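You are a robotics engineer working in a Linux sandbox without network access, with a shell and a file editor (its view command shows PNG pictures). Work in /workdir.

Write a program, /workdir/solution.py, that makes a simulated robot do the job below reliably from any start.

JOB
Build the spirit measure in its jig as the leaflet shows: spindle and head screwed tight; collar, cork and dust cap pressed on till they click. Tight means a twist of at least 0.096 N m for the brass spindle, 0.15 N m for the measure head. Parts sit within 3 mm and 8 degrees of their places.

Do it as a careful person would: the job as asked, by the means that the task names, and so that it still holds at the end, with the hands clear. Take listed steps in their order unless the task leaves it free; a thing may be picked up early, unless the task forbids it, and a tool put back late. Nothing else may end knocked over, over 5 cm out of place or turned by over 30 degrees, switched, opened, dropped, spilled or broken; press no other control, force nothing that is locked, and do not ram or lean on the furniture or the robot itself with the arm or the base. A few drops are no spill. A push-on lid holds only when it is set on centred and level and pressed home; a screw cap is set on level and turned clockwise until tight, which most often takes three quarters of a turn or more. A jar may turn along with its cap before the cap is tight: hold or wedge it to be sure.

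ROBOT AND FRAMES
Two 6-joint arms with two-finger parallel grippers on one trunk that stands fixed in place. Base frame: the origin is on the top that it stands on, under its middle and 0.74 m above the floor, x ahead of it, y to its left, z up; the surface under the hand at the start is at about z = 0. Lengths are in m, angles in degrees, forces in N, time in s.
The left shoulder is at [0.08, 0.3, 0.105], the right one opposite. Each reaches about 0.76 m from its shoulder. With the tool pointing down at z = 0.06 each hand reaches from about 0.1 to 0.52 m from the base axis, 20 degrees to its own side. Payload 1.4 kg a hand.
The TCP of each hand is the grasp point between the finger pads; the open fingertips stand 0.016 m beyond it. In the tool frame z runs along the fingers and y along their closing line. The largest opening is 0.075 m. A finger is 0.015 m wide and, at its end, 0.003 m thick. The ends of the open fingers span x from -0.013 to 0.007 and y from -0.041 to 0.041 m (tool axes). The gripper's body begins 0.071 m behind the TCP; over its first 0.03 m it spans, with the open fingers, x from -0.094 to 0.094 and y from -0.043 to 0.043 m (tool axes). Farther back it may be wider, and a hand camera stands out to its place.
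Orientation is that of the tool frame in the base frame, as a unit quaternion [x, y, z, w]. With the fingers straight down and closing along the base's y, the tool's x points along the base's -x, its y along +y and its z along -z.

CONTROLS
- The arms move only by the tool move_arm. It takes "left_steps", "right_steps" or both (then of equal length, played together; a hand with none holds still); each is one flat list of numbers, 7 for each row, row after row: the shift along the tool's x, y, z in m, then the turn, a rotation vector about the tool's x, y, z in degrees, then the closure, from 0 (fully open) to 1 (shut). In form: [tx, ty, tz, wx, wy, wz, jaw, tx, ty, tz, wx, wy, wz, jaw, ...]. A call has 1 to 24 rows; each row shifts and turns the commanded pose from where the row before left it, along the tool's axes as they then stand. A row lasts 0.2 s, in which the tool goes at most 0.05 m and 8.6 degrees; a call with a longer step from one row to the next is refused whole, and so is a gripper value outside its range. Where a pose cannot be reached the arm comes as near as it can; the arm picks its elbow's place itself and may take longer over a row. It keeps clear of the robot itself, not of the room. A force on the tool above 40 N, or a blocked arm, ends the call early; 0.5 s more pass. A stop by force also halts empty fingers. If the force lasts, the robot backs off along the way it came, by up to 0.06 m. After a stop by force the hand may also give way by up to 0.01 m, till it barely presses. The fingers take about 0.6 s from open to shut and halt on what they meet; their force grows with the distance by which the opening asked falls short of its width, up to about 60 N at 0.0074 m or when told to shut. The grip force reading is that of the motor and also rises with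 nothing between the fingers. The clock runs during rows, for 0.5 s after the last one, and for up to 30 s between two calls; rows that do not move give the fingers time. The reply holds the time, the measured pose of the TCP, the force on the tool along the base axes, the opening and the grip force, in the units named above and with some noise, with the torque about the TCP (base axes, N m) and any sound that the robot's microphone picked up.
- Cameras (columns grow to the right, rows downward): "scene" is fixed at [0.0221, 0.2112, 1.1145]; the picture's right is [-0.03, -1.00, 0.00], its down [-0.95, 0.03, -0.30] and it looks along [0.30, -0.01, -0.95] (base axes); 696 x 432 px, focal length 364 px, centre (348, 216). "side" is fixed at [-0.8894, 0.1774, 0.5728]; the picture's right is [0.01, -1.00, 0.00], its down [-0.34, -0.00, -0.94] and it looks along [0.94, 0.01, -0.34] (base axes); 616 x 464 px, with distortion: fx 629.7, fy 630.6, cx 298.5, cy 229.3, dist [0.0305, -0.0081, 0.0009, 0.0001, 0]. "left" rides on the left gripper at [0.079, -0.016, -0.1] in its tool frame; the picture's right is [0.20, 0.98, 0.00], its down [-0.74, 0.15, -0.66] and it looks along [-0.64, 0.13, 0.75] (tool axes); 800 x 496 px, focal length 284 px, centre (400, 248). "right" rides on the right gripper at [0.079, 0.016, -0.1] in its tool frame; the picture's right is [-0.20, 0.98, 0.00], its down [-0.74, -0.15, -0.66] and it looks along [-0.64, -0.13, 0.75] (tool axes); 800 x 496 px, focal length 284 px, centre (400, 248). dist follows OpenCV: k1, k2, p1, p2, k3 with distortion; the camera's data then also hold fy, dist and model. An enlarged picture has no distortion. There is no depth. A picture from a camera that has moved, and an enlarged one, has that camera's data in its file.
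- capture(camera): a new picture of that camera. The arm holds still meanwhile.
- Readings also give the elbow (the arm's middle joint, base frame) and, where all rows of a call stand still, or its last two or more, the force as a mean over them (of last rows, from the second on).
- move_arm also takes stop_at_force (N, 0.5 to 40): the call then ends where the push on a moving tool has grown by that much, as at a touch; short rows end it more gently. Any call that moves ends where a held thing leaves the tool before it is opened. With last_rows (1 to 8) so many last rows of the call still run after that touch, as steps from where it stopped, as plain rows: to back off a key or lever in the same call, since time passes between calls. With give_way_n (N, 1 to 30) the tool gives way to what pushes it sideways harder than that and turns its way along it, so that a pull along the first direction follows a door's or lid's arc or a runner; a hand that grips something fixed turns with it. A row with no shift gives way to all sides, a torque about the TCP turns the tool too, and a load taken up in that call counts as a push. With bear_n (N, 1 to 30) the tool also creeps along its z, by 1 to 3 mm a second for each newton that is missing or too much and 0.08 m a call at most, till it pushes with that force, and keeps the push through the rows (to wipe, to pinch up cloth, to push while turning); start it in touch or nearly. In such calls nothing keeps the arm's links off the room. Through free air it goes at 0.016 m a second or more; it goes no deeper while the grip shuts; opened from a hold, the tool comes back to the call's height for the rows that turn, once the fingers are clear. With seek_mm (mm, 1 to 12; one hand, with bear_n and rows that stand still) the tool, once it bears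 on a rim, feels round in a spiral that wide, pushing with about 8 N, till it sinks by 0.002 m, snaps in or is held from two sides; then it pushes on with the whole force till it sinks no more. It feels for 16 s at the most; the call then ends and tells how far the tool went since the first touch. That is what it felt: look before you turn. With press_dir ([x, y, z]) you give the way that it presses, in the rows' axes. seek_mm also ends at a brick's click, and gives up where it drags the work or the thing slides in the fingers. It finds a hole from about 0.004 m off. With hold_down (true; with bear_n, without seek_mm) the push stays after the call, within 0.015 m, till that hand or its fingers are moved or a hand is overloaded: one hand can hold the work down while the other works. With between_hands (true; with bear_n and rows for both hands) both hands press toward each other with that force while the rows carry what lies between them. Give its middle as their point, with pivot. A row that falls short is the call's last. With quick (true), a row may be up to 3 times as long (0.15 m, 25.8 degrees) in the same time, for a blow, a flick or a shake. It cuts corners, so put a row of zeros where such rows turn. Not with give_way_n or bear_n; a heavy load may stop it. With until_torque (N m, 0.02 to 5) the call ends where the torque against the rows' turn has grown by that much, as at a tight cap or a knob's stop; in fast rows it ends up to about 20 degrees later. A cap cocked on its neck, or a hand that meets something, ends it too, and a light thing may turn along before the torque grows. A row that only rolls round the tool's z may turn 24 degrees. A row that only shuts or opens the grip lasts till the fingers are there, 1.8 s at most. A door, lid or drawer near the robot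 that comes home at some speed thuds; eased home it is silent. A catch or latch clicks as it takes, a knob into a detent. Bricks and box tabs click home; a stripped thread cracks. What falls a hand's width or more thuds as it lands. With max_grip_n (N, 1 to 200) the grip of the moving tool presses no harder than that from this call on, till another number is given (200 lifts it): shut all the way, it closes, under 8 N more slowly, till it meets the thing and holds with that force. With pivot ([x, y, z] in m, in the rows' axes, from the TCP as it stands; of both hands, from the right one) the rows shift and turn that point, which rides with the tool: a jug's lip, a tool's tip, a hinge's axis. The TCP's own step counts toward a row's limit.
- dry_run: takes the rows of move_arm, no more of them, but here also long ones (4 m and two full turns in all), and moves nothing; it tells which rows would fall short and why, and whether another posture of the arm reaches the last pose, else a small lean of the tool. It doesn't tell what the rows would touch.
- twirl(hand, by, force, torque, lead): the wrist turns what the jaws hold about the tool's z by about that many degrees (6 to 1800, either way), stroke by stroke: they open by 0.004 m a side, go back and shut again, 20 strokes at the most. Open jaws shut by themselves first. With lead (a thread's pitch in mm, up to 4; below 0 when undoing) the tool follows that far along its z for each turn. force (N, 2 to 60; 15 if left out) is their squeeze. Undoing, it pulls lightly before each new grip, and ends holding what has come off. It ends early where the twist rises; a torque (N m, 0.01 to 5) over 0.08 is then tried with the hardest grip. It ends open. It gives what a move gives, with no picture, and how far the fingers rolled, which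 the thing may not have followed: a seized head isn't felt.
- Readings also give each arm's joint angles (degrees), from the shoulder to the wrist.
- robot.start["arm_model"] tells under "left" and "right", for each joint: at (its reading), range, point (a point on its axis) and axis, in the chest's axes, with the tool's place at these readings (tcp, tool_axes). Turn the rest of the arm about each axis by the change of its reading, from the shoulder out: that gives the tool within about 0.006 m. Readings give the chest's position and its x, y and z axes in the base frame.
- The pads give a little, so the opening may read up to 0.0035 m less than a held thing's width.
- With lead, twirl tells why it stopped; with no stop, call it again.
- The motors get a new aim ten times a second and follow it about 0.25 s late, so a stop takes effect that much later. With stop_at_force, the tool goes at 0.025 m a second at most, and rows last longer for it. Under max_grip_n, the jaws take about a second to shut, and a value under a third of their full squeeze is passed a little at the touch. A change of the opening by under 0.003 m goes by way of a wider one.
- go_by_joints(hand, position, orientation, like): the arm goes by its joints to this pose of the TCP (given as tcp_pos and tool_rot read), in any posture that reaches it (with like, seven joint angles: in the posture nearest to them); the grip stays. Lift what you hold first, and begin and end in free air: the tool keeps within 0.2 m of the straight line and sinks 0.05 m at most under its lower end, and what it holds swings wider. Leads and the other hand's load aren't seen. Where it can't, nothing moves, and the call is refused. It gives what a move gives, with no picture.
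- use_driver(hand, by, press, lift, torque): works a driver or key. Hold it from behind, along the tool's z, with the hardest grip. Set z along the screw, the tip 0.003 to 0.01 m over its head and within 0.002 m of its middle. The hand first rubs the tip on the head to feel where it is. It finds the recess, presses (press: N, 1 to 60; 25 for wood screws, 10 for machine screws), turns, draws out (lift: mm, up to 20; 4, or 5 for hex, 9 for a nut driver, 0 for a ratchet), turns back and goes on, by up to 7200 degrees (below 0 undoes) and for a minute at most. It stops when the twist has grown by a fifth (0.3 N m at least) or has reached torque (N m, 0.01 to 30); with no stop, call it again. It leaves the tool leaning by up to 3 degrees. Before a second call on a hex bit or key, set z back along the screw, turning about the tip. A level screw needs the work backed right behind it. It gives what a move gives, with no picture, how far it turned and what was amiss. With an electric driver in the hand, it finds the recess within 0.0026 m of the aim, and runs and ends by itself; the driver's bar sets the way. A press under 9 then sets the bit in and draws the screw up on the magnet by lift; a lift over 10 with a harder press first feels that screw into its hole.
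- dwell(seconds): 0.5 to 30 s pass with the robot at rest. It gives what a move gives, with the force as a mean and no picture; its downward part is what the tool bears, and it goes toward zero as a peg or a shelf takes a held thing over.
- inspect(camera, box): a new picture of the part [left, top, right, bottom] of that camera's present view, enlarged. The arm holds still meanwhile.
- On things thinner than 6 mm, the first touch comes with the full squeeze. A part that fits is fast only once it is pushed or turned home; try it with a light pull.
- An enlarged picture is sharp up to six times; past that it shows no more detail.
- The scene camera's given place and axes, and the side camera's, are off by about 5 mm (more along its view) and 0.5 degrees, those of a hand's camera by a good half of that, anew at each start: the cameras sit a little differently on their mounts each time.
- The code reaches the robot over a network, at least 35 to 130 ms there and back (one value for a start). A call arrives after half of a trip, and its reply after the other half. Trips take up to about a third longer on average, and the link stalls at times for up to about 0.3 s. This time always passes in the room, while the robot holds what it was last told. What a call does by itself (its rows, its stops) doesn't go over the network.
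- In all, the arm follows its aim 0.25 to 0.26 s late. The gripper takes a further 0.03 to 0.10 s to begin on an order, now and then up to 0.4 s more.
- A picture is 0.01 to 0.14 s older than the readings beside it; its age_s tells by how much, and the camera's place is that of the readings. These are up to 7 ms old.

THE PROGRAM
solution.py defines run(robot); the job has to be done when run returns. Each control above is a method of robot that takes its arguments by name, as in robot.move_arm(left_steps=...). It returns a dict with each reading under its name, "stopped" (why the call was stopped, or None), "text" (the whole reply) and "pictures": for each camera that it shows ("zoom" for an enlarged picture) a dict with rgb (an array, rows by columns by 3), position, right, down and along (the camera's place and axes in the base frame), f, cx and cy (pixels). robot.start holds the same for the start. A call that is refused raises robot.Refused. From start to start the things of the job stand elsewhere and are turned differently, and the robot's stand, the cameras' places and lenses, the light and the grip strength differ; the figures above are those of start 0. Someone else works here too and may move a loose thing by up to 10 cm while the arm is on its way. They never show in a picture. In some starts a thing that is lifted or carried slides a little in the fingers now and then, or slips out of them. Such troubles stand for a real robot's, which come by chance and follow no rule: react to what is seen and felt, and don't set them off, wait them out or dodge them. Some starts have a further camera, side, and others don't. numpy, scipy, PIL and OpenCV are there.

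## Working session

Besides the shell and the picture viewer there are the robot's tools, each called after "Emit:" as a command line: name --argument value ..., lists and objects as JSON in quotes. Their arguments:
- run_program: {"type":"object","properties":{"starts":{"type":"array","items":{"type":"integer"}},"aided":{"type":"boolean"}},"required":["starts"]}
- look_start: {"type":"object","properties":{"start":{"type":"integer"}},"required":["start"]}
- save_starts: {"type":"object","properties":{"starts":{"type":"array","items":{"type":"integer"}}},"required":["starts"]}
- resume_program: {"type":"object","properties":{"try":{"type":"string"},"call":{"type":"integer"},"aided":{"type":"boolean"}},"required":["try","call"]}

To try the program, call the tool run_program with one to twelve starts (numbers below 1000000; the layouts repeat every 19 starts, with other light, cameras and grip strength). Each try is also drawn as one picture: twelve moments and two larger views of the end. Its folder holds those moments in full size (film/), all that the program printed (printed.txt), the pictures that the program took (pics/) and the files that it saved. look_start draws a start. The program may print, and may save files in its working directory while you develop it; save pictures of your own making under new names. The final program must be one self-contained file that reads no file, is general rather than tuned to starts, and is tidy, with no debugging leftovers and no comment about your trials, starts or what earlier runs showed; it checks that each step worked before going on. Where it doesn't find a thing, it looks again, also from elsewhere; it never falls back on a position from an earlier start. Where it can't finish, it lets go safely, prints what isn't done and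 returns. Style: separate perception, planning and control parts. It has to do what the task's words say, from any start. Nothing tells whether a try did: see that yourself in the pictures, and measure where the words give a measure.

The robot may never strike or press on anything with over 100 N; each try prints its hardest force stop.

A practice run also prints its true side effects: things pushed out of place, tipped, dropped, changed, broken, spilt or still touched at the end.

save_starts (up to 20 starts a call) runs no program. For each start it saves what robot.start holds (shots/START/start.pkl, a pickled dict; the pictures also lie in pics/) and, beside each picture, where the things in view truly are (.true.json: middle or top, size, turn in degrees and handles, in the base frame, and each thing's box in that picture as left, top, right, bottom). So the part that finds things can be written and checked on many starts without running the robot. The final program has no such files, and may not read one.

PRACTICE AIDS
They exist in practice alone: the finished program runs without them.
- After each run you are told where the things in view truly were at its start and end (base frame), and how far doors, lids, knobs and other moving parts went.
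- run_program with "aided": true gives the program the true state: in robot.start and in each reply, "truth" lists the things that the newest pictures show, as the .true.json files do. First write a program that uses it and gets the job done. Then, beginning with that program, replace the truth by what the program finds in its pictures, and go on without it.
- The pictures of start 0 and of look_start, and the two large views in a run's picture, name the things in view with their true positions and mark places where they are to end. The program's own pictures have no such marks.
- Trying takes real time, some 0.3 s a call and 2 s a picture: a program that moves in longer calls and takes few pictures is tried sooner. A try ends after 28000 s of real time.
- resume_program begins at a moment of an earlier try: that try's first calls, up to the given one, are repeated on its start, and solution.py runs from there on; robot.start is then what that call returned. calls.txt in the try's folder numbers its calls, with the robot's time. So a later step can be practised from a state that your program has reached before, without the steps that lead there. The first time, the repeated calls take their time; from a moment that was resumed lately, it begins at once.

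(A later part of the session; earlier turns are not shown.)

```bash
cd /workdir && cat sol/j_arm.py sol/l_survey.py sol/m_eyes.py sol/n_hands.py
```

```text
# ======================================================================================
# Control
# ======================================================================================

class Friction:
    """By how much an arm's joints trail their command. It grows with the load and is learned on the way."""
    WIDTH = np.array([.56, .56, .56, 1.27, 1.24, 1.02]) * DEG
    WIDTH_PER_TORQUE = np.array([0, .132, .132, .33, .33, 0]) * DEG
    SAG_PER_TORQUE = np.array([0, -.03, -.025, -.05, 0, 0]) * DEG
    PULSE_START = np.array([.08, 0, -.16, -.24, -.06, -.17]) * DEG
    PULSE_GAIN = np.array([.53, .9, .76, .6, .64, .57])

    def __init__(self, hand):
        self.hand, self.sag, self.width, self.local = hand, np.zeros(6), self.WIDTH.copy(), np.zeros((2, 6))

    def lead(self, joints, way):
        """The command's lead over joints that turn the given way, from -1 through 0 to 1."""
        torques = Chain(self.hand, joints).gravity_torques()
        return self.sag + self.SAG_PER_TORQUE * torques + way * (self.width + self.WIDTH_PER_TORQUE * abs(torques))

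    def pulse(self, joints, change, way):
        """The lead which, kept up for two rows, turns resting joints by a small change."""
        excess = np.minimum(abs(change) / self.PULSE_GAIN, abs(change) + 0.5 * DEG)
        return self.lead(joints, way) + way * (self.PULSE_START + self.local[(way > 0) * 1, range(6)] + excess)

    def learn_move(self, way, short):
        short = np.clip(short, -DEG, DEG) * abs(way)
        self.sag, self.width = self.sag + 0.08 * short, self.width + 0.12 * short * way
        self.local *= 0.7

    def learn_pulse(self, way, short):
        short = np.clip(short * way, -0.4 * DEG, 0.4 * DEG) / self.PULSE_GAIN
        self.local[(way > 0) * 1, range(6)] += 0.45 * short
        self.local[(way <= 0) * 1, range(6)] += 0.15 * short


class Arm:
    """One arm, moved in true poses. It leads its sticky joints by as much as they trail."""

    def __init__(self, robot, hand, room):
        self.robot, self.hand, self.room, self.calibration = robot, hand, room, room.calibration
        self.joints, self.sense = read_joints(hand, robot.start), np.zeros(6)
        self.opening = robot.start[hand + '_gripper_width']
        self.load, self.sounds = None, []
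        self.friction = Friction(hand)
        self.command, self.closure = self.joints.copy(), 0.0
        self._commanded_pose, self._reading = read_pose(hand, robot.start), robot.start
        self._lens = robot.start['pictures'][hand]
        self.mount = self._given_mount = inverse(Chain(hand, self.joints).tool) @ camera_pose(self._lens)
        room.arms[hand] = self.bulk()

    # ---- state

    @property
    def chain(self):
        return self.calibration.chain(self.hand, self.joints, self.sense)

    @property
    def pose(self):
        return self.chain.tool

    @property
    def fingers(self):
        return Fingers(self.opening), self.pose

    def spheres(self):
        """The hand and its load in the tool frame."""
        spheres = hand_spheres(self.hand, max(self.opening, FULL_OPENING * (1 - self.closure)))
        return spheres if self.load is None else np.vstack([spheres, load_spheres(*self.load)])

    def bulk(self):
        """The whole arm, coarsely, in the base frame."""
        tool = moved_spheres(self.pose, hand_spheres(self.hand, self.opening))
        return np.vstack([tool[tool[:, 3] > 7 * MM], link_spheres(self.chain)])

    def _note_joints(self, joints):
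        self.sense, self.joints = sense_after(self.sense, joints - self.joints), joints

    def _take(self, reading):
        self._reading, self.opening = reading, reading[self.hand + '_gripper_width']
        self._note_joints(read_joints(self.hand, reading))
        for line in re.findall(r'heard: (.*)', reading['text']):
            self.sounds += re.findall(r'[a-z]+', line)

    # ---- pictures

    def look(self, points=None, margin=10 * MM):
        """A picture of the hand's camera, enlarged round the points if there are any."""
        if points is None:
            picture = self.robot.capture(camera=self.hand)['pictures'][self.hand]
        else:
            wide = View(self._lens, self.pose @ self.mount)
            picture = self.robot.inspect(camera=self.hand, box=zoom_box(wide, points, margin))['pictures']['zoom']
        self._note_joints(joints_for(self.hand, camera_pose(picture) @ inverse(self._given_mount)))
        return View(picture, self.pose @ self.mount)

    # ---- rows

    def play(self, commands, opening=None, **options):
        """Plays a row for each set of commanded motor angles, and then one that sets the opening."""
        commands = np.clip(commands, LOWEST - 3.5 * DEG, HIGHEST + 3.5 * DEG)
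        rows, pose = [], self._commanded_pose
        for joints in commands:
            move = untwist(inverse(pose) @ Chain(self.hand, joints).tool)
            count = int(max(np.linalg.norm(move[:3]) / 0.048, np.linalg.norm(move[3:]) / (8.4 * DEG))) + 1
            for following in [pose @ twist(move * k / count) for k in range(1, count + 1)]:
                step = np.round(untwist(inverse(pose) @ following), 9)
                rows.append([*step[:3], *np.degrees(step[3:]), self.closure])
                pose = following
        if opening is not None:
            self.set_opening(opening)
            rows.append([0] * 6 + [self.closure])
        self.command, self._commanded_pose = commands[-1], pose
        for first in range(0, len(rows), 24):
            steps = [float(value) for row in rows[first:first + 24] for value in row]
            reading = self.robot.move_arm(**{self.hand + '_steps': steps}, **options)
            self._take(reading)
            DATA.append(('call', CLOCK[0], self.hand, self.command, self.joints, reading[self.hand + '_wrist_force'], reading[self.hand + '_wrist_torque'], self.opening))
            stopped = reading['stopped'] or 'out of reach' in reading['text']
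            if stopped:
                self._commanded_pose = read_pose(self.hand, reading)
                self.relax()
                break
        if self.load is not None and ('left the tool' in str(reading['stopped']) or self.opening < 2.5 * MM):
            self.load = None
            raise Dropped(f'the {self.hand} hand lost its part')
        if stopped:
            raise Stopped(f'the {self.hand} hand was stopped')

    def relax(self):
        """Commands the pose where the arm stands. Rows add up with small errors, which this also clears."""
        command = np.clip(self.relaxed(), LOWEST - 3.5 * DEG, HIGHEST + 3.5 * DEG)
        pose = Chain(self.hand, command).tool
        try:
            self._take(self.robot.go_by_joints(
                hand=self.hand, position=pose[:3, 3].tolist(), like=self._reading[self.hand + '_joint angles'],
                orientation=Rotation.from_matrix(pose[:3, :3]).as_quat().tolist()))
            self.command, self._commanded_pose = command, pose
        except self.robot.Refused as e:
            note('REFUSED', e)

    def relaxed(self):
        """The command under which the arm stays where it is and pushes on nothing."""
        return self.joints + self.friction.lead(self.joints, 0)

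    def set_opening(self, opening):
        """Sets the opening that the next rows ask for."""
        self.closure = float(np.clip(1 - opening / FULL_OPENING, 0, 1))

    def open_to(self, opening):
        self.load = None
        self.play([self.relaxed()], opening)

    def shut(self, force):
        self.set_opening(0)
        self.play([self.command] * 2, max_grip_n=force)

    # ---- moves

    def joints_along(self, poses):
        """The motor angles from here through the poses, and the way that each joint last turns."""
        path, sense = [self.joints], self.sense
        for pose in poses:
            joints = self.calibration.motor_joints(self.hand, pose, 9 * DEG)
            if joints is None:
                raise Failure(f'the {self.hand} hand cannot reach that far')
            play = self.calibration.play(self.hand)
            sense = sense_after(sense, joints - play * sense - path[-1])
            path.append(joints - play * sense)
        path = np.array(path)
        return np.vstack([path[:-1], path[-1] + 0.3 * (path[-2] - path[-1]), path[-1]]), sense

    def commands_along(self, path):
        way = np.clip(np.diff(path, axis=0) / (0.04 * DEG), -1, 1)
        return [joints + self.friction.lead(joints, w) for joints, w in zip(path[1:], way)], way[-1]

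    def bearing(self, joints, point, force):
        """The extra lead with which the joints push at a point of the tool with a force."""
        chain = Chain(self.hand, joints)
        return chain.jacobian(apply(chain.tool, point))[:3].T @ force / STIFFNESS

    def follow(self, poses, free=True):
        """Goes through the poses, one row each, and comes to rest at the last."""
        path, sense = self.joints_along(poses)
        commands, way = self.commands_along(path)
        self.play([*commands, commands[-1], path[-1] + self.friction.lead(path[-1], 0)])
        self.sense, short = sense, path[-1] - self.joints
        if free and abs(short).max() < 2 * DEG:
            steady = (abs(path[-1] - path[max(0, len(path) - 6)]) > 1.5 * DEG) & (abs(way) == 1)
            self.friction.learn_move(way * steady, short)
            DATA.append(('move', self.hand, way * steady, short, path[-1] - path[-3]))
        elif free:
            note('SHORT', short / DEG)

    def travel(self, goal):
        """Goes to the goal by a free way."""
        self.follow(Route(self.room, self.hand, self.pose, goal, self.spheres()).poses())
        self.relax()

    def slide(self, goal, step=12 * MM, free=True):
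        """Goes to the goal in a straight line."""
        self.follow(straight_path(self.pose, goal, step), free)

    def withdraw(self, shift):
        """Draws the empty hand away in a straight line, tilting it where the wrist needs that."""
        poses = straight_path(self.pose, shifted(self.pose, shift), 12 * MM)
        self.follow([tilted_into_reach(self.room, self.hand, pose) for pose in poses])

    def nudge(self, change):
        """Turns joints by small angles with a short pulse, which friction does not swallow."""
        start, way = self.joints, np.sign(change) * (abs(change) > 0.06 * DEG)
        pulse = start + self.friction.pulse(start, change, way)
        self.play([pulse, pulse, self.relaxed() + change * abs(way)])
        self.friction.learn_pulse(way, start + change - self.joints)
        DATA.append(('nudge', self.hand, change, self.joints - start))

    def dip(self, point, depth):
        """Lowers or lifts a point of the tool by the shoulder alone, so that the other joints stay stuck."""
        chain, way = self.chain, np.eye(6)[1] * np.sign(depth)
        change = way * abs(depth / chain.jacobian(apply(chain.tool, point))[2, 1])
        start = self.joints + self.friction.lead(self.joints, way)
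        commands = [start + change * share for share in (.35, .7, 1, 1)]
        self.play([*commands, commands[-1] - way * 0.5 * DEG])

    def before_dip(self, pose, point, depth):
        """The pose from which a dip of that depth leads to the given one."""
        chain = self.chain
        angle, pivot = depth / chain.jacobian(apply(pose, point))[2, 1], frame(None, chain.points[1])
        return pivot @ twist(np.r_[0, 0, 0, chain.axes[1] * angle]) @ inverse(pivot) @ pose

    def wiggle(self):
        """Eases the wrist's friction to each side in turn, so that a bevel can guide what is lowered onto it."""
        ease = 0.9 * (self.friction.lead(self.joints, 1) - self.friction.lead(self.joints, 0))
        middle = self.command + np.eye(6)[1] * 0.5 * DEG
        ways = [(0, 0, 0, pitch, yaw, 0) for pitch, yaw in ((1, 1), (1, -1), (-1, -1), (-1, 1))]
        self.play([*(middle + ease * np.repeat(ways, 2, 0)), self.command])

    def lean_on(self, point, force, rows=3):
        """Pushes at a point of the tool with a force, by commanding each joint to bear its share."""
        start, goal = self.command, self.relaxed() + self.bearing(self.joints, point, force)
        self.play([start + (goal - start) * (k + 1) / rows for k in range(rows)])

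    def turn(self, poses, point, force):
        """Turns about the vertical from the first pose through the others while pushing.

        Gives the torque about the turn's axis that the joints then bear beyond their friction.
        """
        path = np.delete(self.joints_along(poses)[0], [0, -2], 0)
        commands, _ = self.commands_along(path)
        commands = [command + self.bearing(joints, point, force) for command, joints in zip(commands, path[1:])]
        self.play([*commands, commands[-1]])
        rates = (path[-1] - path[-2]) / abs(wrap(yaw_of(poses[-1]) - yaw_of(poses[-2])))
        return STIFFNESS * (path[-1] - self.joints) @ rates

    def correction(self, goal, point, slack=1.0 * DEG):
        """The joint changes that take a point of the tool to where it is in the goal pose.

        Few joints are used where the orientation allows it, since each one that moves adds scatter.
        """
        chain = self.chain
        here = apply(chain.tool, point)
        miss = np.r_[apply(goal, point) - here, untwist(goal @ inverse(chain.tool))[3:]]
        jacobian = chain.jacobian(here)
        for used in ([3, 4], [1, 3, 4], [1, 3, 4, 5], [0, 1, 3, 4, 5], [1, 2, 3, 4, 5]):
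            weights = np.repeat([1 / (0.1 * MM), 1 / slack], 3)
            change = np.zeros(6)
            change[used] = np.linalg.lstsq(jacobian[:, used] * weights[:, None], miss * weights, rcond=None)[0]
            left = miss - jacobian @ change
            if np.linalg.norm(left[:3]) < 0.5 * MM and np.linalg.norm(left[3:]) < slack:
                break
        else:
            change = np.linalg.solve(jacobian.T @ jacobian + 1e-7 * np.eye(6), jacobian.T @ miss)
        way = np.sign(change) * (abs(change) > 0.08 * DEG)
        return change - self.calibration.play(self.hand) * (way - self.sense) * abs(way) * 0.5


def sense_after(sense, turn):
    """Where joints stand in their play, from -1 to 1, after the motors have turned."""
    return np.clip(sense + turn / (0.2 * DEG) * (abs(turn) > 0.05 * DEG), -1, 1)


def zoom_box(view, points, margin):
    """The part of a view, in its own proportions, that holds the points and a margin round them."""
    points = np.reshape(points, (-1, 3))
    pixels = np.clip(view.pixels(points), 0, view.size)
    room = margin * view.focal / max(view.depths(points).min(), 0.05)
    share = np.clip(((np.ptp(pixels, axis=0) + 2 * room) / view.size).max(), 1 / 5.9, 0.95)
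    half = view.size * share / 2
    middle = np.clip((pixels.min(0) + pixels.max(0)) / 2, half, view.size - half)
    return [int(round(v)) for v in (*(middle - half), *(middle + half))]


def blind_spots(view, groups):
    """The pixels of a view that are covered by groups of spheres."""
    mask = np.zeros(view.rgb.shape[:2], np.uint8)
    for spheres in groups:
        depths = view.depths(spheres[:, :3])
        for (x, y), depth, radius in zip(view.pixels(spheres[:, :3]), depths, spheres[:, 3]):
            if depth > 2 * radius and max(abs(x), abs(y)) < 9999:
                cv2.circle(mask, (int(x), int(y)), int(view.focal * radius / depth) + 2, 1, -1)
    return mask


def finger_mask(view, arm):
    """The pixels of a hand camera's view that its own fingers cover."""
    mask = np.zeros(view.rgb.shape[:2], np.uint8)
    for side in (-1, 1):
        sections = [[(Fingers.EDGE - x, side * (arm.opening / 2 + y), Fingers.TIP - back)
                     for x in (0, width) for y in (0, thickness)]
                    for back, width, thickness in zip(Fingers.BACK, Fingers.WIDTH, Fingers.THICKNESS)]
        for lower, upper in zip(sections, sections[1:]):
            pixels = view.pixels(apply(arm.pose, lower + upper))
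            cv2.fillConvexPoly(mask, cv2.convexHull(pixels.astype(np.int32)), 1)
    return cv2.dilate(mask, np.ones((5, 5), np.uint8))


class Lookout:
    """Takes the pictures from which the room and the arms' errors are learned."""
    JIG_CORNERS = level_border(.065, .04, .005, .065)

    def __init__(self, robot, room, arms):
        self.robot, self.room, self.arms = robot, room, arms

    def hand_sight(self, arm, points=None, margin=10 * MM):
        view = arm.look(points, margin)
        return Colours(view, finger_mask(view, arm))

    def scene_sight(self, zoom=1):
        """The scene camera's view, pieced together from enlarged tiles over the work area."""
        view = View(self.robot.capture(camera='scene')['pictures']['scene'])
        if zoom > 1:
            width, height = view.size
            mosaic = cv2.resize(view.rgb, None, fx=zoom, fy=zoom, interpolation=cv2.INTER_LINEAR)
            wanted = view.pixels(work_area(0.04, self.room.jig[:3, 3], 0.48))
            for column, row in sorted({tuple(tile) for tile in (wanted[view.shows(wanted)] * zoom // view.size).astype(int)}):
                box = [int(v) // zoom for v in (column * width, row * height, (column + 1) * width, (row + 1) * height)]
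                tile = self.robot.inspect(camera='scene', box=box)['pictures']['zoom']
                scale = view.focal * zoom / tile['f']
                x, y = view.centre * zoom - np.array([tile['cx'], tile['cy']]) * scale + (scale - 1) / 2
                cv2.warpAffine(np.asarray(tile['rgb'], np.float32), np.array([[scale, 0, x], [0, scale, y]]),
                               mosaic.shape[1::-1], mosaic, cv2.INTER_LINEAR, cv2.BORDER_TRANSPARENT)
            view = View(dict(rgb=mosaic, f=view.focal * zoom, cx=view.centre[0] * zoom, cy=view.centre[1] * zoom), view.pose)
        return Colours(view, blind_spots(view, [arm.bulk() * [1, 1, 1, 0.8] for arm in self.arms.values()]))

    def measure_mount(self, arm):
        """Finds where the hand's camera sits from how it sees the fingers."""
        tool, spread = inverse(arm.mount), np.repeat([3 * MM, 0.3 * DEG], 3)
        for opening in (FULL_OPENING, 20 * MM, 45 * MM):
            arm.open_to(opening)
            tips = apply(arm.pose, [(0, y * (opening / 2 + 10 * MM), z) for y in (-1, 1) for z in (-.025, .015)])
            view, edges = arm.look(tips), FingerEdges(arm.opening)
            fit = fit_outline(view, edges, view.pose @ tool, spread, search=8 * MM)
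            fit = fit_outline(view, edges, view.pose @ tool, spread, start=fit.pose)
            note('mount', arm.hand, fit.support, untwist(arm._given_mount @ inverse(view.pose) @ fit.pose) * 1000, view=view, bodies=[(edges, fit.pose)])
            if fit.support > 0.45:
                tool, spread = inverse(view.pose) @ fit.pose, fit.covariance * 1.5
                arm.mount = inverse(tool)
        return np.ndim(spread) == 2

    def sight_jig(self, arm):
        """Takes a picture of the jig and learns from it; False if the jig was not made out."""
        room, calibration = self.room, self.room.calibration
        first = calibration.count(arm.hand) == 0
        doubt = 50 * MM if first else 25 * MM
        view = arm.look(apply(room.jig, self.JIG_CORNERS), doubt * 0.8)
        fit = fit_jig(view, room.jig, [arm.fingers, *room.bodies()], doubt)
        note('jig', arm.hand, fit.support, untwist(inverse(room.jig) @ fit.pose) * np.repeat([1000, 1 / DEG], 3), view=view, bodies=[(Jig(), fit.pose)])
        if fit.support < 0.48:
            return False
        calibration.learn(arm.hand, arm.joints, arm.sense, fit)
        return True

    def calibrate(self, arm):
        measured = False
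        for count in (VIEWS, 2 * VIEWS):
            for pose in calibration_poses(self.room, arm.hand, count):
                arm.travel(pose)
                measured = measured or self.measure_mount(arm)
                if measured:
                    self.sight_jig(arm)
                if self.room.calibration.count(arm.hand) >= VIEWS:
                    return
        if self.room.calibration.count(arm.hand) < 2:
            raise Failure(f'the {arm.hand} hand could not find its bearings on the jig')

    def park(self, arm):
        arm.travel(parking_pose(self.room, arm.hand))
        self.room.arms[arm.hand] = arm.bulk()

    def find_fixtures(self, sights):
        room = self.room
        jig = find_jig(sights)
        if jig is not None:
            room.calibration.set_rough_jig(jig)
            room.leaflet = find_leaflet(sights, jig)



def part_corners(name, pose):
    shape = SHAPES[name]
    return apply(pose, [(x * shape.extent, y * shape.radius, z) for x in (-1, 1) for y in (-1, 1)
                        for z in (0, shape.height)])


class Inspector:
    """Measures single parts, loose, held or built in, with a hand's camera."""

    def __init__(self, room):
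        self.room = room

    def locate(self, arm, name, before=None):
        """Corrects a loose part's pose, perhaps building on an earlier fit; None if it is not there."""
        guess, doubt = self.room.loose[name], 25 * MM if before is None else 3 * MM
        spread = standing_spread(name, doubt)
        if before is not None:
            spread = before.covariance + np.diag(np.square([.8 * MM, .8 * MM, .5 * MM, .3 * DEG, .3 * DEG, .3 * DEG]))
        view = arm.look(part_corners(name, guess), doubt)
        fit = fit_part(view, name, guess, spread, [arm.fingers, *self.room.bodies((name,))], doubt)
        note('locate', name, fit.support, (fit.position - guess[:3, 3]) * 1000, 'z', fit.position[2] * 1000, view=view, bodies=[(SHAPES[name], fit.pose)], others=[arm.fingers])
        if fit.support < 0.3:
            return None
        self.room.loose[name] = fit.pose
        return fit

    def measure_hold(self, arm, name, doubt, others=()):
        """Corrects the pose of the part in the hand; False if it was not made out."""
        shape, held = arm.load
        corners = part_corners(name, arm.pose @ held)
        view = arm.look([corners, corners - UP * 10 * MM], 4 * doubt)
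        fit = fit_held(view, name, arm.pose, held, [arm.fingers, *others], doubt)
        new = inverse(arm.pose) @ fit.pose
        note('held', name, fit.support, new[:3, 3] * 1000, (new - held)[:3, 3] * 1000, new[:2, 2] / DEG, view=view, bodies=[(shape, fit.pose)], others=[arm.fingers])
        if fit.support < 0.3:
            return False
        arm.load = shape, new
        return True

    def check_hold(self, arm, name, view, others=()):
        """Measures the part in the hand anew if the view shows that it has slid."""
        shape, held = arm.load
        fit = fit_held(view, name, arm.pose, held, [arm.fingers, *others], 0.7 * MM)
        slid = np.linalg.norm(fit.position - apply(arm.pose, held[:3, 3]))
        note('check', fit.support, slid * 1000)
        if fit.support < 0.3 or slid > 0.8 * MM + shape.roughness:
            self.measure_hold(arm, name, (2 if fit.support < 0.4 else 1) * MM, others)

    def stack(self):
        """The jig with all that is in it."""
        return Group([(Jig(), np.eye(4))] + [(SHAPES[name], pose) for name, pose in self.room.built.items()])

    def stack_corners(self):
        top = stack_top(self.room)
        half = Jig.HALF if top < 0.08 else Jig.BLOCK[:2]
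        return apply(self.room.jig, np.vstack([level_border(*half, max(top - 0.09, 0), 0.02), UP * top]))

    def fit_stack(self, view, jig, others):
        """The jig's pose in a view, from the outline of all that is built."""
        middle = frame(None, UP * max(stack_top(self.room) - 0.04, 0))
        stack = Group([(self.stack(), inverse(middle))])
        fit = best_fit(view, stack, jig @ middle, np.array([1.5 * MM, 1.5 * MM, 0.8 * MM, *[.4 * DEG] * 3]), others, 4 * MM)
        note('stack', fit.support, untwist(inverse(self.room.jig @ middle) @ fit.pose) * np.repeat([1000, 1 / DEG], 3), view=view, bodies=[(stack, fit.pose)], others=others)
        return fit.pose @ inverse(middle)

    def sight_axis(self, arm, name, jig):
        """The jig's pose and that of the part which guides the held one, as this hand sees them."""
        room, guide = self.room, STEPS[name].guide
        shape, held = arm.load
        view = arm.look(np.vstack([self.stack_corners(), part_corners(name, arm.pose @ held)]), 5 * MM)
        self.check_hold(arm, name, view, [(self.stack(), jig)])
        others = [arm.fingers, (shape, arm.pose @ arm.load[1])]
        jig = self.fit_stack(view, jig, others)
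        if guide == 'jig':
            return jig, jig
        others += [(SHAPES[other], jig @ pose) for other, pose in room.built.items() if other != guide]
        spread = np.array([.4 * MM, .4 * MM, .15 * MM, .15 * DEG, .15 * DEG, .3 * DEG])
        fit = fit_outline(view, SHAPES[guide], jig @ room.built[guide], spread, others, reach=1.0 * MM)
        note('guide', fit.support, fit.points, (inverse(jig) @ fit.pose)[:3, 3] * 1000, (inverse(jig) @ fit.pose)[:2, 2] / DEG)
        return jig, fit.pose

    def measure_seat(self, arm, name, jig, guess):
        """The jig's pose, and the fit in the jig's frame of a part that stands about at the guess there."""
        shape = SHAPES[name]
        view = arm.look(np.vstack([self.stack_corners(), part_corners(name, jig @ guess)]), 8 * MM)
        jig = self.fit_stack(view, jig, [arm.fingers, (shape, jig @ guess)])
        spread = np.array([.4 * MM, .4 * MM, 3 * MM, 1 * DEG, 1 * DEG, 1 * DEG])
        fit = best_fit(view, shape, jig @ guess, spread, [arm.fingers, (self.stack(), jig)], 8 * MM)
        note('seat', name, fit.support, (inverse(jig) @ fit.pose)[:3, 3] * 1000, (inverse(jig) @ fit.pose)[:2, 2] / DEG, view=view, bodies=[(self.stack(), jig), (shape, fit.pose)], others=[arm.fingers])
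        fit.pose = inverse(jig) @ fit.pose
        return jig, fit


class Handler:
    """Takes parts from the table and puts them down."""
    GRIP = 20

    def __init__(self, room, inspector):
        self.room, self.inspector = room, inspector

    def take(self, arm, name, grasp):
        room = self.room
        arm.set_opening(wide_opening(grasp.width))
        arm.travel(grasp.hover)
        fit = self.inspector.locate(arm, name)
        if fit is None:
            raise Failure(f'the {name} is not where it was seen')
        fit.covariance += np.diag(np.square([1 * MM, 1 * MM, 1 * MM, 0, 0, 0]))
        fit = self.inspector.locate(arm, name, fit) or fit
        for attempt in range(5):
            goal = grasp_pose(room.loose[name], grasp.heading, grasp.tilt, grasp.grip)
            tip = UP * FINGERTIP
            miss = rot_z(-grasp.heading) @ (apply(goal, tip) - apply(arm.pose, tip))
            note('reach', miss * 1000)
            if np.all(abs(miss) < np.array([2.5, 2, 1.0 if grasp.grip < 2 * MM else 1.6]) * MM):
                break
            if np.linalg.norm(miss) > 5 * MM:
                arm.slide(goal)
                fit = self.inspector.locate(arm, name, fit) or fit
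            else:
                arm.nudge(arm.correction(goal, tip, 2 * DEG))
        if np.linalg.norm(apply(goal - arm.pose, tip)) > 6 * MM:
            raise Failure(f'the fingers do not get to the {name}')
        held = centred(inverse(arm.pose) @ room.loose[name], name)
        arm.shut(self.GRIP)
        note('shut', name, arm.opening * 1000, arm._reading[arm.hand + '_finger_force'])
        if not -4.5 * MM < arm.opening - grasp.width < 2 * MM:
            raise Failure(f'the fingers missed the {name}')
        del room.loose[name]
        arm.load = SHAPES[name], held
        arm.slide(shifted(arm.pose, grasp.retreat))
        self.inspector.measure_hold(arm, name, 0.7 * MM)

    def put_down(self, arm, name, grasp, spot):
        held = arm.load[1]
        yaw = grasp.heading - heading_and_tilt(inverse(held))[0]
        goal = upright(spot, yaw) @ inverse(held)
        arm.travel(shifted(goal, grasp.retreat))
        self.inspector.check_hold(arm, name, arm.look(part_corners(name, arm.pose @ held)))
        goal = upright(spot, yaw) @ inverse(arm.load[1])
        arm.slide(shifted(goal, UP * 5 * MM))
        foot = arm.load[1][:3, 3]
        for _ in range(5):
            before = apply(arm.pose, foot)[2]
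            arm.dip(foot, 4 * MM)
            note('lower', before * 1000, apply(arm.pose, foot)[2] * 1000)
            if before - apply(arm.pose, foot)[2] < 1.5 * MM:
                break
        part = arm.pose @ arm.load[1]
        self.room.loose[name] = upright(part[:3, 3] * [1, 1, 0], yaw_of(part))
        arm.open_to(wide_opening(grasp.width))
        arm.withdraw(grasp.retreat)
```

```bash
cd /workdir && cat sol/o_fitter.py tmp/dev.py tmp/run_b.py tmp/run_c.py tmp/fake2.py tmp/det5.py tmp/nv.sh tmp/sub.py
```

```text
class Thread:
    """Tells from the turns and the twists so far how to go on with a screw, and when it is tight."""
    FIRM = 0.45    # N m

    def __init__(self, step):
        self.length, self.wanted = step.turns * 2 * np.pi, step.twist
        self.turned = self.strained = 0.0
        self.idle_torques, self.tight = [], False

    @property
    def bites(self):
        return self.strained > 0

    def next_turn(self, most):
        free = min(self.length - self.turned - 80 * DEG, most)
        return 3.5 * DEG if self.bites else max(free, 10 * DEG)

    def record(self, turn, torque):
        """It is tight at a firm twist, or once the pads have slipped round it for a while at more than is wanted."""
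        self.turned += turn
        if self.turned < self.length - 40 * DEG:
            self.idle_torques.append(torque)
            return
        strain = torque - np.median(self.idle_torques or [0])
        if strain > (1.1 * self.wanted if self.bites else 0.08):
            self.strained += turn
        else:
            self.strained = max(self.strained - 2 * turn, 0.0)
        self.tight = strain > self.FIRM or (self.strained > 45 * DEG and self.turned > self.length + 25 * DEG)


class Fitter:
    """Puts the part that a hand holds into the jig."""
    SEARCH = np.array([(0, 0), (0, 0), (1.1, 0), (-1.1, 0), (0, .9), (0, -.9), (2, 0), (-2, 0), (0, 0)]) * MM

    def __init__(self, room, inspector, arm, name):
        self.room, self.inspector, self.arm, self.name, self.step = room, inspector, arm, name, STEPS[name]
        self.entry, self.seat = self.step.entry * MM, self.step.seat * MM
        self.plan = plan_fitting(room, arm.hand, name, arm.load[1])
        if self.plan is None:
            raise Failure(f'the {name} cannot be brought to the jig as it is held')
        self.yaw, self.jig = self.plan.yaw, room.jig
        self.axis = room.jig @ room.built.get(self.step.guide, np.eye(4))
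        self.held = arm.load[1]
        self.thread = Thread(self.step)

    @property
    def foot(self):
        return self.held[:3, 3]

    @property
    def height(self):
        """The height of the part's foot in the jig."""
        return apply(inverse(self.jig), apply(self.arm.pose, self.foot))[2]

    @property
    def off_axis(self):
        return np.linalg.norm(apply(inverse(self.axis) @ self.arm.pose, self.foot)[:2])

    def on_axis(self, height, turn=0.0):
        """The tool's pose with the part's foot on the axis at that height in the jig, turned clockwise."""
        base = apply(inverse(self.jig), self.axis[:3, 3])[2]
        return self.axis @ upright(UP * (height - base), self.yaw - turn - yaw_of(self.axis)) @ inverse(self.held)

    def hold(self, held):
        self.held, self.arm.load = held, (SHAPES[self.name], held)

    def look(self):
        self.jig, self.axis = self.inspector.sight_axis(self.arm, self.name, self.jig)
        self.held = self.arm.load[1]
        if SHAPES[self.name].bar is not None:
            self.yaw += wrap(yaw_of(self.jig) - self.yaw, np.pi)

    def bring(self):
        arm, top = self.arm, stack_top(self.room)
        arm.travel(self.on_axis(top + 14 * MM))
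        self.look()
        if top > self.entry + 2 * MM:
            if self.height > top + 9 * MM:
                arm.slide(self.on_axis(top + 6 * MM), 5 * MM)
            for _ in range(3):
                if self.off_axis < 1.2 * MM:
                    break
                arm.nudge(arm.correction(self.on_axis(self.height), self.foot))
        arm.slide(self.on_axis(self.entry + 4.5 * MM), 8 * MM)

    def line_up(self, offset):
        """Brings the foot over the entry, onto the arc along which the shoulder will lower it."""
        arm, moves = self.arm, 0
        self.look()
        for attempt in range(10):
            gap = np.clip(self.height - self.entry, 2.3 * MM, 5.5 * MM)
            goal = arm.before_dip(shifted(self.on_axis(self.entry - 0.5 * MM), offset), self.foot, gap + 0.5 * MM)
            miss = apply(goal - arm.pose, self.foot)
            turn = np.linalg.norm(untwist(goal @ inverse(arm.pose))[3:])
            note('line', miss * 1000, turn / DEG, 'over', (self.height - self.entry) * 1000)
            if np.linalg.norm(miss) < (0.5 + 0.04 * attempt) * MM and turn < 1.8 * DEG:
                return
            if np.linalg.norm(miss) > 5 * MM or turn > 4 * DEG:
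                arm.slide(goal, 5 * MM)
                moves += 4
            else:
                arm.nudge(arm.correction(goal, self.foot))
                moves += 1
            if moves >= 4:
                self.look()
                moves = 0

    def sink(self):
        """Lowers the part onto the entry and bears lightly on it; True if it has gone in."""
        arm, inside = self.arm, self.entry - self.step.depth * MM
        if self.step.action == 'let in':
            arm.dip(self.foot, self.height - self.entry + 4.5 * MM)
            self.look()
            self.report('seen')
            return self.off_axis < 1.0 * MM
        arm.dip(self.foot, self.height - self.entry + 8 * MM)
        self.report('dip')
        if self.height > inside - 1 * MM:
            arm.wiggle()
            self.report('wiggle')
        if inside < self.height < self.entry - 3 * MM:
            arm.dip(self.foot, 4 * MM)
            self.report('dip')
        self.look()
        self.report('seen')
        return self.height < inside and self.off_axis < 3 * MM

    def judge_distance(self):
        """A part that stands on the entry shows how its distance from the camera was misjudged."""
        sight = unit(self.foot - self.arm.mount[:3, 3])
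        farther = (self.entry - self.height) / (self.arm.pose[2, :3] @ sight)
        most = 6 * SHAPES[self.name].roughness
        note('farther', farther * 1000)
        self.hold(shifted(self.held, sight * np.clip(0.7 * farther, -most, most)))

    def enter(self):
        for ahead, across in self.SEARCH:
            self.line_up(rot_z(heading_and_tilt(self.arm.pose)[0]) @ [ahead, across, 0])
            if self.sink():
                return
            if self.step.action != 'let in':
                self.judge_distance()
            self.arm.dip(self.foot, self.height - self.entry - 4.5 * MM)
        raise Failure(f'the {self.name} does not go in')

    def report(self, word):
        arm = self.arm
        local = apply(inverse(self.axis), apply(arm.pose, self.foot))
        note(word, 'h', self.height * 1000, 'off', local[:2] * 1000, 'lean', lean_of(inverse(self.axis) @ arm.pose @ self.held) / DEG, 'w', arm.opening * 1000, arm._reading[arm.hand + '_wrist_force'], arm._reading[arm.hand + '_wrist_torque'], (arm.command - arm.joints) / DEG)

    def lower(self, height):
        """Lets the part down along its guide till it rests."""
        arm = self.arm
        if self.height > height + 2 * MM:
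            arm.slide(self.on_axis(height - 1 * MM), 4 * MM, free=False)
            self.report('lower')
        for _ in range(3):
            if self.height < height + 0.8 * MM:
                return
            before = self.height
            arm.dip(self.foot, self.height - height + 4 * MM)
            arm.wiggle()
            self.report('lower')
            if before - self.height < 1 * MM:
                return

    @property
    def clicked(self):
        return [sound for sound in self.arm.sounds if sound in ('snap', 'pop')][-1:] == ['snap']

    def press(self):
        self.arm.shut(self.step.squeeze)
        for force in (6, 12, 18, 24, 30):
            if self.clicked:
                break
            self.arm.lean_on(self.foot, -UP * force)
            self.report('press %d' % force)
        self.arm.lean_on(self.foot, -UP * 2)
        self.report('eased')

    def sweep(self, height, start, end, step=8 * DEG):
        """The poses of a turn about the axis, from one angle of the stroke to another."""
        count = max(2, int(np.ceil(abs(end - start) / step)))
        return [self.on_axis(height, turn) for turn in np.linspace(start, end, count + 1)]

    @property
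    def stroke_angle(self):
        """How far the hand stands turned from the start of its stroke."""
        turn = heading_and_tilt(self.on_axis(0.0))[0] - heading_and_tilt(self.arm.pose)[0]
        return wrap(turn - self.plan.stroke / 2) + self.plan.stroke / 2

    def open_and_turn_back(self, height, angle):
        arm = self.arm
        arm.open_to(usual_width(self.name) + 14 * MM)
        self.held = inverse(grasp_pose(np.eye(4), *self.grasp, self.step.grip * MM))
        arm.follow(self.sweep(height, self.stroke_angle, angle)[1:])
        arm.relax()

    def grip_anew(self, height):
        """Opens, turns back and takes hold again; gives the part's height as it is then seen."""
        arm = self.arm
        self.open_and_turn_back(height, 0.0)
        self.jig, fit = self.inspector.measure_seat(arm, self.name, self.jig, upright(UP * height))
        self.axis, height, nominal = self.jig @ upright(fit.position), fit.position[2], self.held
        for _ in range(2):
            if np.linalg.norm(apply(self.on_axis(height) - arm.pose, self.foot)) > 2 * MM:
                arm.nudge(arm.correction(self.on_axis(height), self.foot))
        arm.shut(self.step.squeeze)
        self.hold(centred(inverse(arm.pose) @ self.on_axis(height) @ nominal, self.name))
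        self.report('shut')
        return height

    def stroke(self, height):
        """Turns briskly while the seat is far, then in short steps; True once the twist shows that it is tight."""
        arm, push, thread = self.arm, -UP * 2.5, self.thread
        angle = self.stroke_angle
        while angle < self.plan.stroke - 3 * DEG + thread.bites * 15 * DEG:
            more = thread.next_turn(self.plan.stroke - angle)
            poses = self.sweep(height, angle, angle + more, (8 if more > 15 * DEG else 4) * DEG)
            torque = arm.turn(poses, self.foot, push)
            thread.record(more, torque)
            note('turn %.0f twist %.2f strained %.0f' % (thread.turned / DEG, torque, thread.strained / DEG))
            angle += more
            if thread.tight:
                return True
        return False

    def screw(self):
        self.grasp, height = heading_and_tilt(inverse(self.held)), self.height
        self.arm.shut(self.step.squeeze)
        while not self.stroke(height):
            if self.thread.turned > self.thread.length + 2 * 2 * np.pi:
                raise Failure(f'the {self.name} does not get tight')
            height = self.grip_anew(height)
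            TRUE(self.name)
        self.arm.relax()
        self.report('relaxed')
        straightest = stance_of(self.arm.hand, self.on_axis(height))[3]
        self.open_and_turn_back(height, np.clip(straightest, 0, self.plan.stroke))

    def let_go(self):
        arm, room = self.arm, self.room
        yaw = yaw_of(inverse(self.jig) @ arm.pose @ self.held)
        arm.open_to(wide_opening(usual_width(self.name)))
        top = max(stack_top(room), self.seat + SHAPES[self.name].height)
        arm.withdraw(UP * (top + 6 * MM - apply(arm.pose, UP * FINGERTIP)[2]))
        _, fit = self.inspector.measure_seat(arm, self.name, self.jig, upright(UP * self.seat, yaw))
        room.built[self.name] = upright([*np.clip(fit.position[:2], -0.7 * MM, 0.7 * MM), self.seat], yaw_of(fit.pose))

    def run(self):
        self.arm.sounds.clear()
        self.bring()
        self.enter()
        CHECKPOINT(self.name + ' in', self)
        self.finish()

    def finish(self):
        if self.step.action == 'set':
            self.lower(self.seat)
        if self.step.action == 'press':
            self.lower(self.seat + 2 * MM)
            self.press()
        if self.step.action == 'screw':
            self.screw()
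        self.let_go()

import pickle, time
np.set_printoptions(precision=2, suppress=True, linewidth=220)
LOG = []; TEXT = []; DATA = []; ROBOT = [None]; CLOCK = [0.0]
def fmt(a):
    if isinstance(a, (float, np.floating)): return '%.2f' % a
    return str(a)
def note(*words, view=None, bodies=(), others=()):
    line = '%5.0f ' % CLOCK[0] + ' '.join(fmt(w) for w in words)
    if view is not None:
        im = view.rgb.clip(0, 255).astype(np.uint8)
        LOG.append(dict(text=line, jpg=cv2.imencode('.webp', im, [cv2.IMWRITE_WEBP_QUALITY, 101])[1], f=view.focal, c=view.centre, pose=view.pose, bodies=[(describe(s), p) for s, p in bodies], others=[(describe(s), p) for s, p in others]))
        line = '[%d] ' % (len(LOG) - 1) + line
    TEXT.append(line)
def describe(s):
    for n, t in SHAPES.items():
        if t is s: return n
    if isinstance(s, Group): return ('Group', [(describe(a), p) for a, p in s.bodies])
    if isinstance(s, Fingers): return (type(s).__name__, s.half * 2)
    return (type(s).__name__,)
class Spy:
    def __init__(s, robot): s._r = robot; s.start = robot.start; s.Refused = robot.Refused; s.truth = {t['name']: t for t in robot.start.get('truth', [])}; s.n = 0; ROBOT[0] = s
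    def __getattr__(s, name):
        def call(**k):
            r = getattr(s._r, name)(**k); s.n += 1
            CLOCK[0] = r.get('time_s', CLOCK[0])
            s.truth.update({t['name']: t for t in r.get('truth', [])})
            extra = [l for l in r['text'].split('\n') if l and not l.startswith(('left_', 'right_', 'time_s', 'chest')) and 'joints allow' not in l and 'stops so far' not in l] if name not in ('inspect', 'capture') else []
            if extra or r.get('stopped'): note('  call', s.n, name, str(r.get('stopped'))[:80], [e[:110] for e in extra if not e.startswith('stopped')])
            return r
        return call
def save():
    pickle.dump(LOG, open('log.pkl', 'wb')); pickle.dump(DATA, open('data.pkl', 'wb')); open('notes.txt', 'w').write('\n'.join(TEXT) + '\n')
WORLD = {}; OVER = {}
def TRUE(name, fresh=False):
    if fresh: ROBOT[0].capture(camera='scene')
    t = ROBOT[0].truth.get(name)
    if t: note('   true', name, t['foot_top_z'], 'yaw', t['yaw'], 'tilt', t['tilt'], t['centre'][:2])
def CHECKPOINT(label, extra=None):
    room, arms = WORLD['room'], WORLD['arms']
    plain = lambda o, skip: {k: v for k, v in o.__dict__.items() if k not in skip}
    state = dict(n=ROBOT[0].n, cal=room.calibration.__dict__, room=plain(room, ['calibration']), more=WORLD.get('more', lambda: None)(),
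                 arms={h: (plain(a, ['robot', 'room', 'calibration', 'friction', 'load', '_reading', '_lens']), a.friction.__dict__, a.load and (describe(a.load[0]), a.load[1]),
                           {k: v for k, v in a._lens.items() if k != 'rgb'}) for h, a in arms.items()})
    if isinstance(extra, Fitter): state['fitter'] = (extra.arm.hand, plain(extra, ['room', 'inspector', 'arm', 'step', 'plan']), extra.plan.__dict__)
    WORLD.setdefault('ck', {})[ROBOT[0].n] = pickle.dumps(state)
    pickle.dump(WORLD['ck'], open('ck.pkl', 'wb')); note('checkpoint', label, 'call', ROBOT[0].n)
def restore(robot, run, n):
    state = pickle.loads(pickle.load(open('/workdir/runs/%s/ck.pkl' % run, 'rb'))[n])
    room = Room(Calibration()); room.calibration.__dict__.update(state['cal']); room.__dict__.update(state['room']); arms = {}
    for h, (d, f, load, lens) in state['arms'].items():
        a = arms[h] = Arm.__new__(Arm); a.__dict__.update(d); a.robot, a.room, a.calibration = robot, room, room.calibration
        a.friction = Friction(h); a.friction.__dict__.update(f); a.load = load and (SHAPES[load[0]], load[1]); a._reading = robot.start
        a._lens = dict(lens, rgb=np.zeros((496, 800, 3), np.uint8))
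    robot.n = n
    return room, arms, state
def truth_line(robot, names):
    robot.capture(camera='scene')
    for n in names: TRUE(n)
def truth_pose(t):
    return upright(np.array(t['centre']) - UP * SHAPES[t['name']].height / 2, t['yaw'] * DEG)
def run(robot):
    robot = Spy(robot)
    try:
        room = Room(Calibration()); arms = {h: Arm(robot, h, room) for h in SIDES}; look = Lookout(robot, room, arms)
        WORLD.update(room=room, arms=arms)
        look.find_fixtures([look.scene_sight()])
        for a in arms.values(): look.park(a)
        s = look.scene_sight(3); note('scene', view=s.view); LOG[-1]['seen'] = s.seen > 0; LOG[-1]['truth'] = dict(robot.truth)
        look.find_fixtures([s])
        for name, t in robot.truth.items():
            if name in SHAPES: room.loose[name] = truth_pose(t)
        t = robot.truth['seal rest']; room.rest = upright(np.array(t['centre']) * [1, 1, 0], t['yaw'] * DEG)
        insp = Inspector(room); handler = Handler(room, insp); ready = set(); last = [None]
        def use(hand):
            a = arms[hand]
            if last[0] is not None and last[0] is not a: look.park(last[0])
            last[0] = a
            if hand not in ready:
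                look.calibrate(a); ready.add(hand)
                v = room.calibration.values[a.hand]; note(a.hand, v[:18] / DEG, v[18:21] * 1000, v[21:] / DEG, room.jig[:2, 3] * 1000)
                w = look.hand_sight(a); note('wide', view=w.view); LOG[-1]['seen'] = w.seen > 0; LOG[-1]['truth'] = dict(robot.truth)
            return a
        for h in sorted(SIDES, key=lambda h: -stance_of(h, room.jig)[0]): use(h)
        for name in list(STEPS)[:UPTO]:
          for attempt in range(3):
            note('=====', name); CHECKPOINT(name)
            try:
                g = plan_direct(room, name, room.loose[name], list(SIDES))
                if g is None:
                    take, put = plan_relay(room, name, list(SIDES)); a = use(take.hand)
                    spot = (put.pose @ inverse(take.pose) @ room.loose[name])[:3, 3] * [1, 1, 0]
                    note('relay', take.hand, take.tilt / DEG, spot)
                    handler.take(a, name, take); handler.put_down(a, name, put, spot)
                    g = plan_direct(room, name, room.loose[name], list(SIDES))
                a = use(g.hand); note('grasp', g.hand, g.tilt / DEG, g.heading / DEG)
                handler.take(a, name, g)
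                Fitter(room, insp, a, name).run()
                truth_line(robot, [name])
                break
            except Failure as e:
                note('FAILURE', name, e); a = last[0]
                if a.load is not None or attempt == 2: raise
                note('  at', a.pose[:3, 3], 'opening', a.opening)
                a.open_to(FULL_OPENING); a.withdraw(UP * 0.06); CHECKPOINT('trouble')
                w = look.hand_sight(a); note('wide', view=w.view); LOG[-1]['seen'] = w.seen > 0; LOG[-1]['truth'] = dict(robot.truth)
                look.park(a)
                s = look.scene_sight(3); note('scene', view=s.view); LOG[-1]['seen'] = s.seen > 0; LOG[-1]['truth'] = dict(robot.truth)
                TRUE(name)
                if robot.truth[name]['tilt'] > 10: raise
                for n, t in robot.truth.items():
                    if n in SHAPES and n not in room.built: room.loose[n] = truth_pose(t)
        look.park(last[0])
        truth_line(robot, list(STEPS))
    except Failure as e:
        print('FAILED', e)
    finally:
        save()
UPTO = 11; VIEWS = 8
def run(robot):
    robot = Spy(robot)
    try:
        room = Room(Calibration()); arms = {h: Arm(robot, h, room) for h in SIDES}; look = Lookout(robot, room, arms)
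        look.find_fixtures([look.scene_sight()])
        if room.jig is None:
            print('no jig'); return
        for a in arms.values(): look.park(a)
        s = look.scene_sight(3); note('scene', view=s.view); LOG[-1]['seen'] = s.seen > 0; LOG[-1]['truth'] = dict(robot.truth)
        look.find_fixtures([s]); LOG[-1]['jig'] = room.jig; LOG[-1]['leaflet'] = room.leaflet
    finally:
        save()
# stand-in robot with stubbed vision, for catching programming errors in planning and control
exec(open('solution.py').read())
import sys,os
N=int(sys.argv[1]); LAY=pickle.load(open('/workdir/tmp/layouts.pkl','rb'))[N%19]
class Fake:
    class Refused(Exception): pass
    def __init__(s,n):
        s.start=pickle.load(open(f'/workdir/shots/{n}/start.pkl','rb')); s.start['truth']=list(LAY.values()); s.r=dict(s.start); s.p={h:read_pose(h,s.r) for h in SIDES}
        s.m={h:inverse(s.p[h])@camera_pose(s.r['pictures'][h]) for h in SIDES}; s.r['stopped']=None
    def upd(s,h):
        q=np.degrees(joints_for(h,s.p[h])); g=SIDES[h]
        s.r.update({h+'_tcp_pos':s.p[h][:3,3],h+'_tool_rot':Rotation.from_matrix(s.p[h][:3,:3]).as_quat(),h+'_joint angles':[-g*q[0],q[1],0,q[2],q[3],90-g*q[4],-g*q[5]]})
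    def move_arm(s,**k):
        for h in SIDES:
            rows=np.reshape(k.get(h+'_steps',[]),(-1,7)); assert len(rows)<=24
            for r in rows:
                assert np.linalg.norm(r[:3])<=.05 and np.linalg.norm(r[3:6])<=8.6
                s.p[h]=s.p[h]@twist(np.r_[r[:3],np.radians(r[3:6])]); s.r[h+'_gripper_width']=.075*(1-r[6]) or CUR[1]; s.r['time_s']+=.2
            if len(rows): s.upd(h)
        s.r['time_s']+=.6; s.r['text']=''; return dict(s.r)
    def go_by_joints(s,hand,position,orientation,like):
        s.p[hand]=frame(Rotation.from_quat(orientation).as_matrix(),position); s.upd(hand); s.r['time_s']+=.8; s.r['text']=''; return dict(s.r)
    def capture(s,camera):
        p=dict(s.start['pictures'][camera])
        if camera in SIDES: C=s.p[camera]@s.m[camera]; p.update(position=C[:3,3],right=C[:3,0],down=C[:3,1],along=C[:3,2])
        return dict(pictures={camera:p},text='')
    def inspect(s,camera,box):
        p=s.capture(camera)['pictures'][camera]; H,W=p['rgb'].shape[:2]; k=W/(box[2]-box[0])
        p.update(rgb=cv2.resize(p['rgb'][box[1]:box[3],box[0]:box[2]],(W,H)),f=p['f']*k,cx=(p['cx']-box[0])*k,cy=(p['cy']-box[1])*k)
        return dict(pictures={'zoom':p},text='')
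CUR=[None,0]
_take=Handler.take
def take(self,arm,name,grasp): CUR[:]=name,grasp.width; return _take(self,arm,name,grasp)
Handler.take=take
def fit_outline(view,shape,guess,spread,*a,**k): return Fit(guess, spread.copy() if np.ndim(spread)==2 else np.diag(np.square(spread)), .9, 100)
def fit_jig(view,guess,others,doubt): return Fit(guess,np.eye(6)*1e-6,.9,100)
_note=note
def note(*w,**k):
    _note(*w)
    if 'view' in k: LOG.append({})
_roam=Route.roam
def roam(self,m):
    t=time.time(); w=_roam(self,m); print('roam',m,w and len(w),'%.1f s'%(time.time()-t),CUR); return w
Route.roam=roam
_screw=Fitter.screw; FIT=[None]
def screw(self): FIT[0]=self; return _screw(self)
Fitter.screw=screw
_turn=Arm.turn
def turn(self,*a,**k):
    _turn(self,*a,**k); f=FIT[0]; return max(0,f.thread.turned-f.step.turns*2*np.pi)*1.2
Arm.turn=turn
_sink=Fitter.sink
def sink(self): _sink(self); return True
Fitter.sink=sink
os.chdir('/tmp'); t=time.time()
try: run(Fake(N))
finally: open('/tmp/fake_notes%d.txt'%N,'w').write('\n'.join(TEXT)); print('\n'.join(l[:200] for l in TEXT if any(w in l for w in ('relay','FAIL')))[:5000],time.time()-t, CLOCK)
room=WORLD['room']
print('done',N,len(room.built))
from dataset import *
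S=pickle.load(open('det.pkl','rb'))
def V(d): return View(dict(rgb=d['rgb'],f=d['f'],cx=d['c'][0],cy=d['c'][1]),d['pose'])
J={d['tag'].split(':')[0]:(d['jig'],d['leaflet']) for d in S if 'jig' in d}
kind=sys.argv[1]; done=set()
for d in S:
    key=d['tag'].split('start')[1]
    if d['kind']!=kind or key in done: continue
    done.add(key); t0=time.time()
    jig,lf=J[d['tag'].split(':')[0]]; v=V(d); blind=(~d['seen']).astype(np.uint8)
    face=apply(lf,leaflet_face([-.22,.22],[0,1.02]))
    if v.depths(face).min()>.02: cv2.fillConvexPoly(blind,cv2.convexHull(v.pixels(face).astype(np.int32)),1)
    c=Colours(v,blind); spots=work_area(3*MM,jig[:3,3],.58)
    room=Room(Calibration()); room.calibration.set_rough_jig(jig); room.leaflet=lf
    spots=spots[room.distances(np.c_[spots+UP*5*MM,np.zeros(len(spots))])>0]
    if kind=='wide': spots=spots[np.linalg.norm(spots-v.eye,axis=1)<.45]
    F=find_parts(c,[(n,frame(None,UP*(REST_HEIGHT if 'seal' in n else 0)),spots) for n in STEPS]); line=''
    for n in STEPS:
        if n in F:
            e=np.linalg.norm((F[n].pose-truth_pose(d['truth'][n]))[:2,3])*1000
            line+=' %.2f%s'%(F[n].merit,'!!' if e>25 else '  ')
            if n=='push bar': line+='%3.0f'%(wrap(yaw_of(F[n].pose)-d['truth'][n]['yaw']*DEG,np.pi)/DEG)
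        else: line+=(' MISS  ' if n in d['parts'] and np.linalg.norm(d['parts'][n][0][:3,3]-v.eye)<(.44 if kind=='wide' else 9) else '  --   ')+'   '*(n=='push bar')
    print(d['tag'][4:].ljust(10),line,'%.1fs'%(time.time()-t0))
#!/bin/sh
# usage: nv.sh run 'from pattern'
sed -n "/$2/,\$p" runs/$1/notes.txt | grep -v 'check \|guide\|stack \|line \|checkpoint' | awk '/ lag /{l=$0; sub(/.*lag/,"",l); sub(/\].*/,"]",l); next} /stroke|over [0-9]+ tw/{sub(/ w .*/,""); printf "%s lag%s\n",$0,l; next} /shut h/{next} /(dip|lean|seen|lower|press [0-9]+|eased) h/{sub(/\] \[.*/,"]"); print; next} {print}' | cut -c1-170
def sub(path,*pairs):
    if isinstance(pairs[0],str): pairs=[pairs]
    elif isinstance(pairs[0],list): pairs=pairs[0]
    s=open(path).read()
    for a,b in pairs:
        if a not in s: print('!!! NOT FOUND in',path,repr(a[:90]))
        s=s.replace(a,b)
    open(path,'w').write(s)
def between(path,start,end,new):
    s=open(path).read(); a=s.index(start); b=s.index(end,a) if end else len(s)
    open(path,'w').write(s[:a]+new+s[b:])
```

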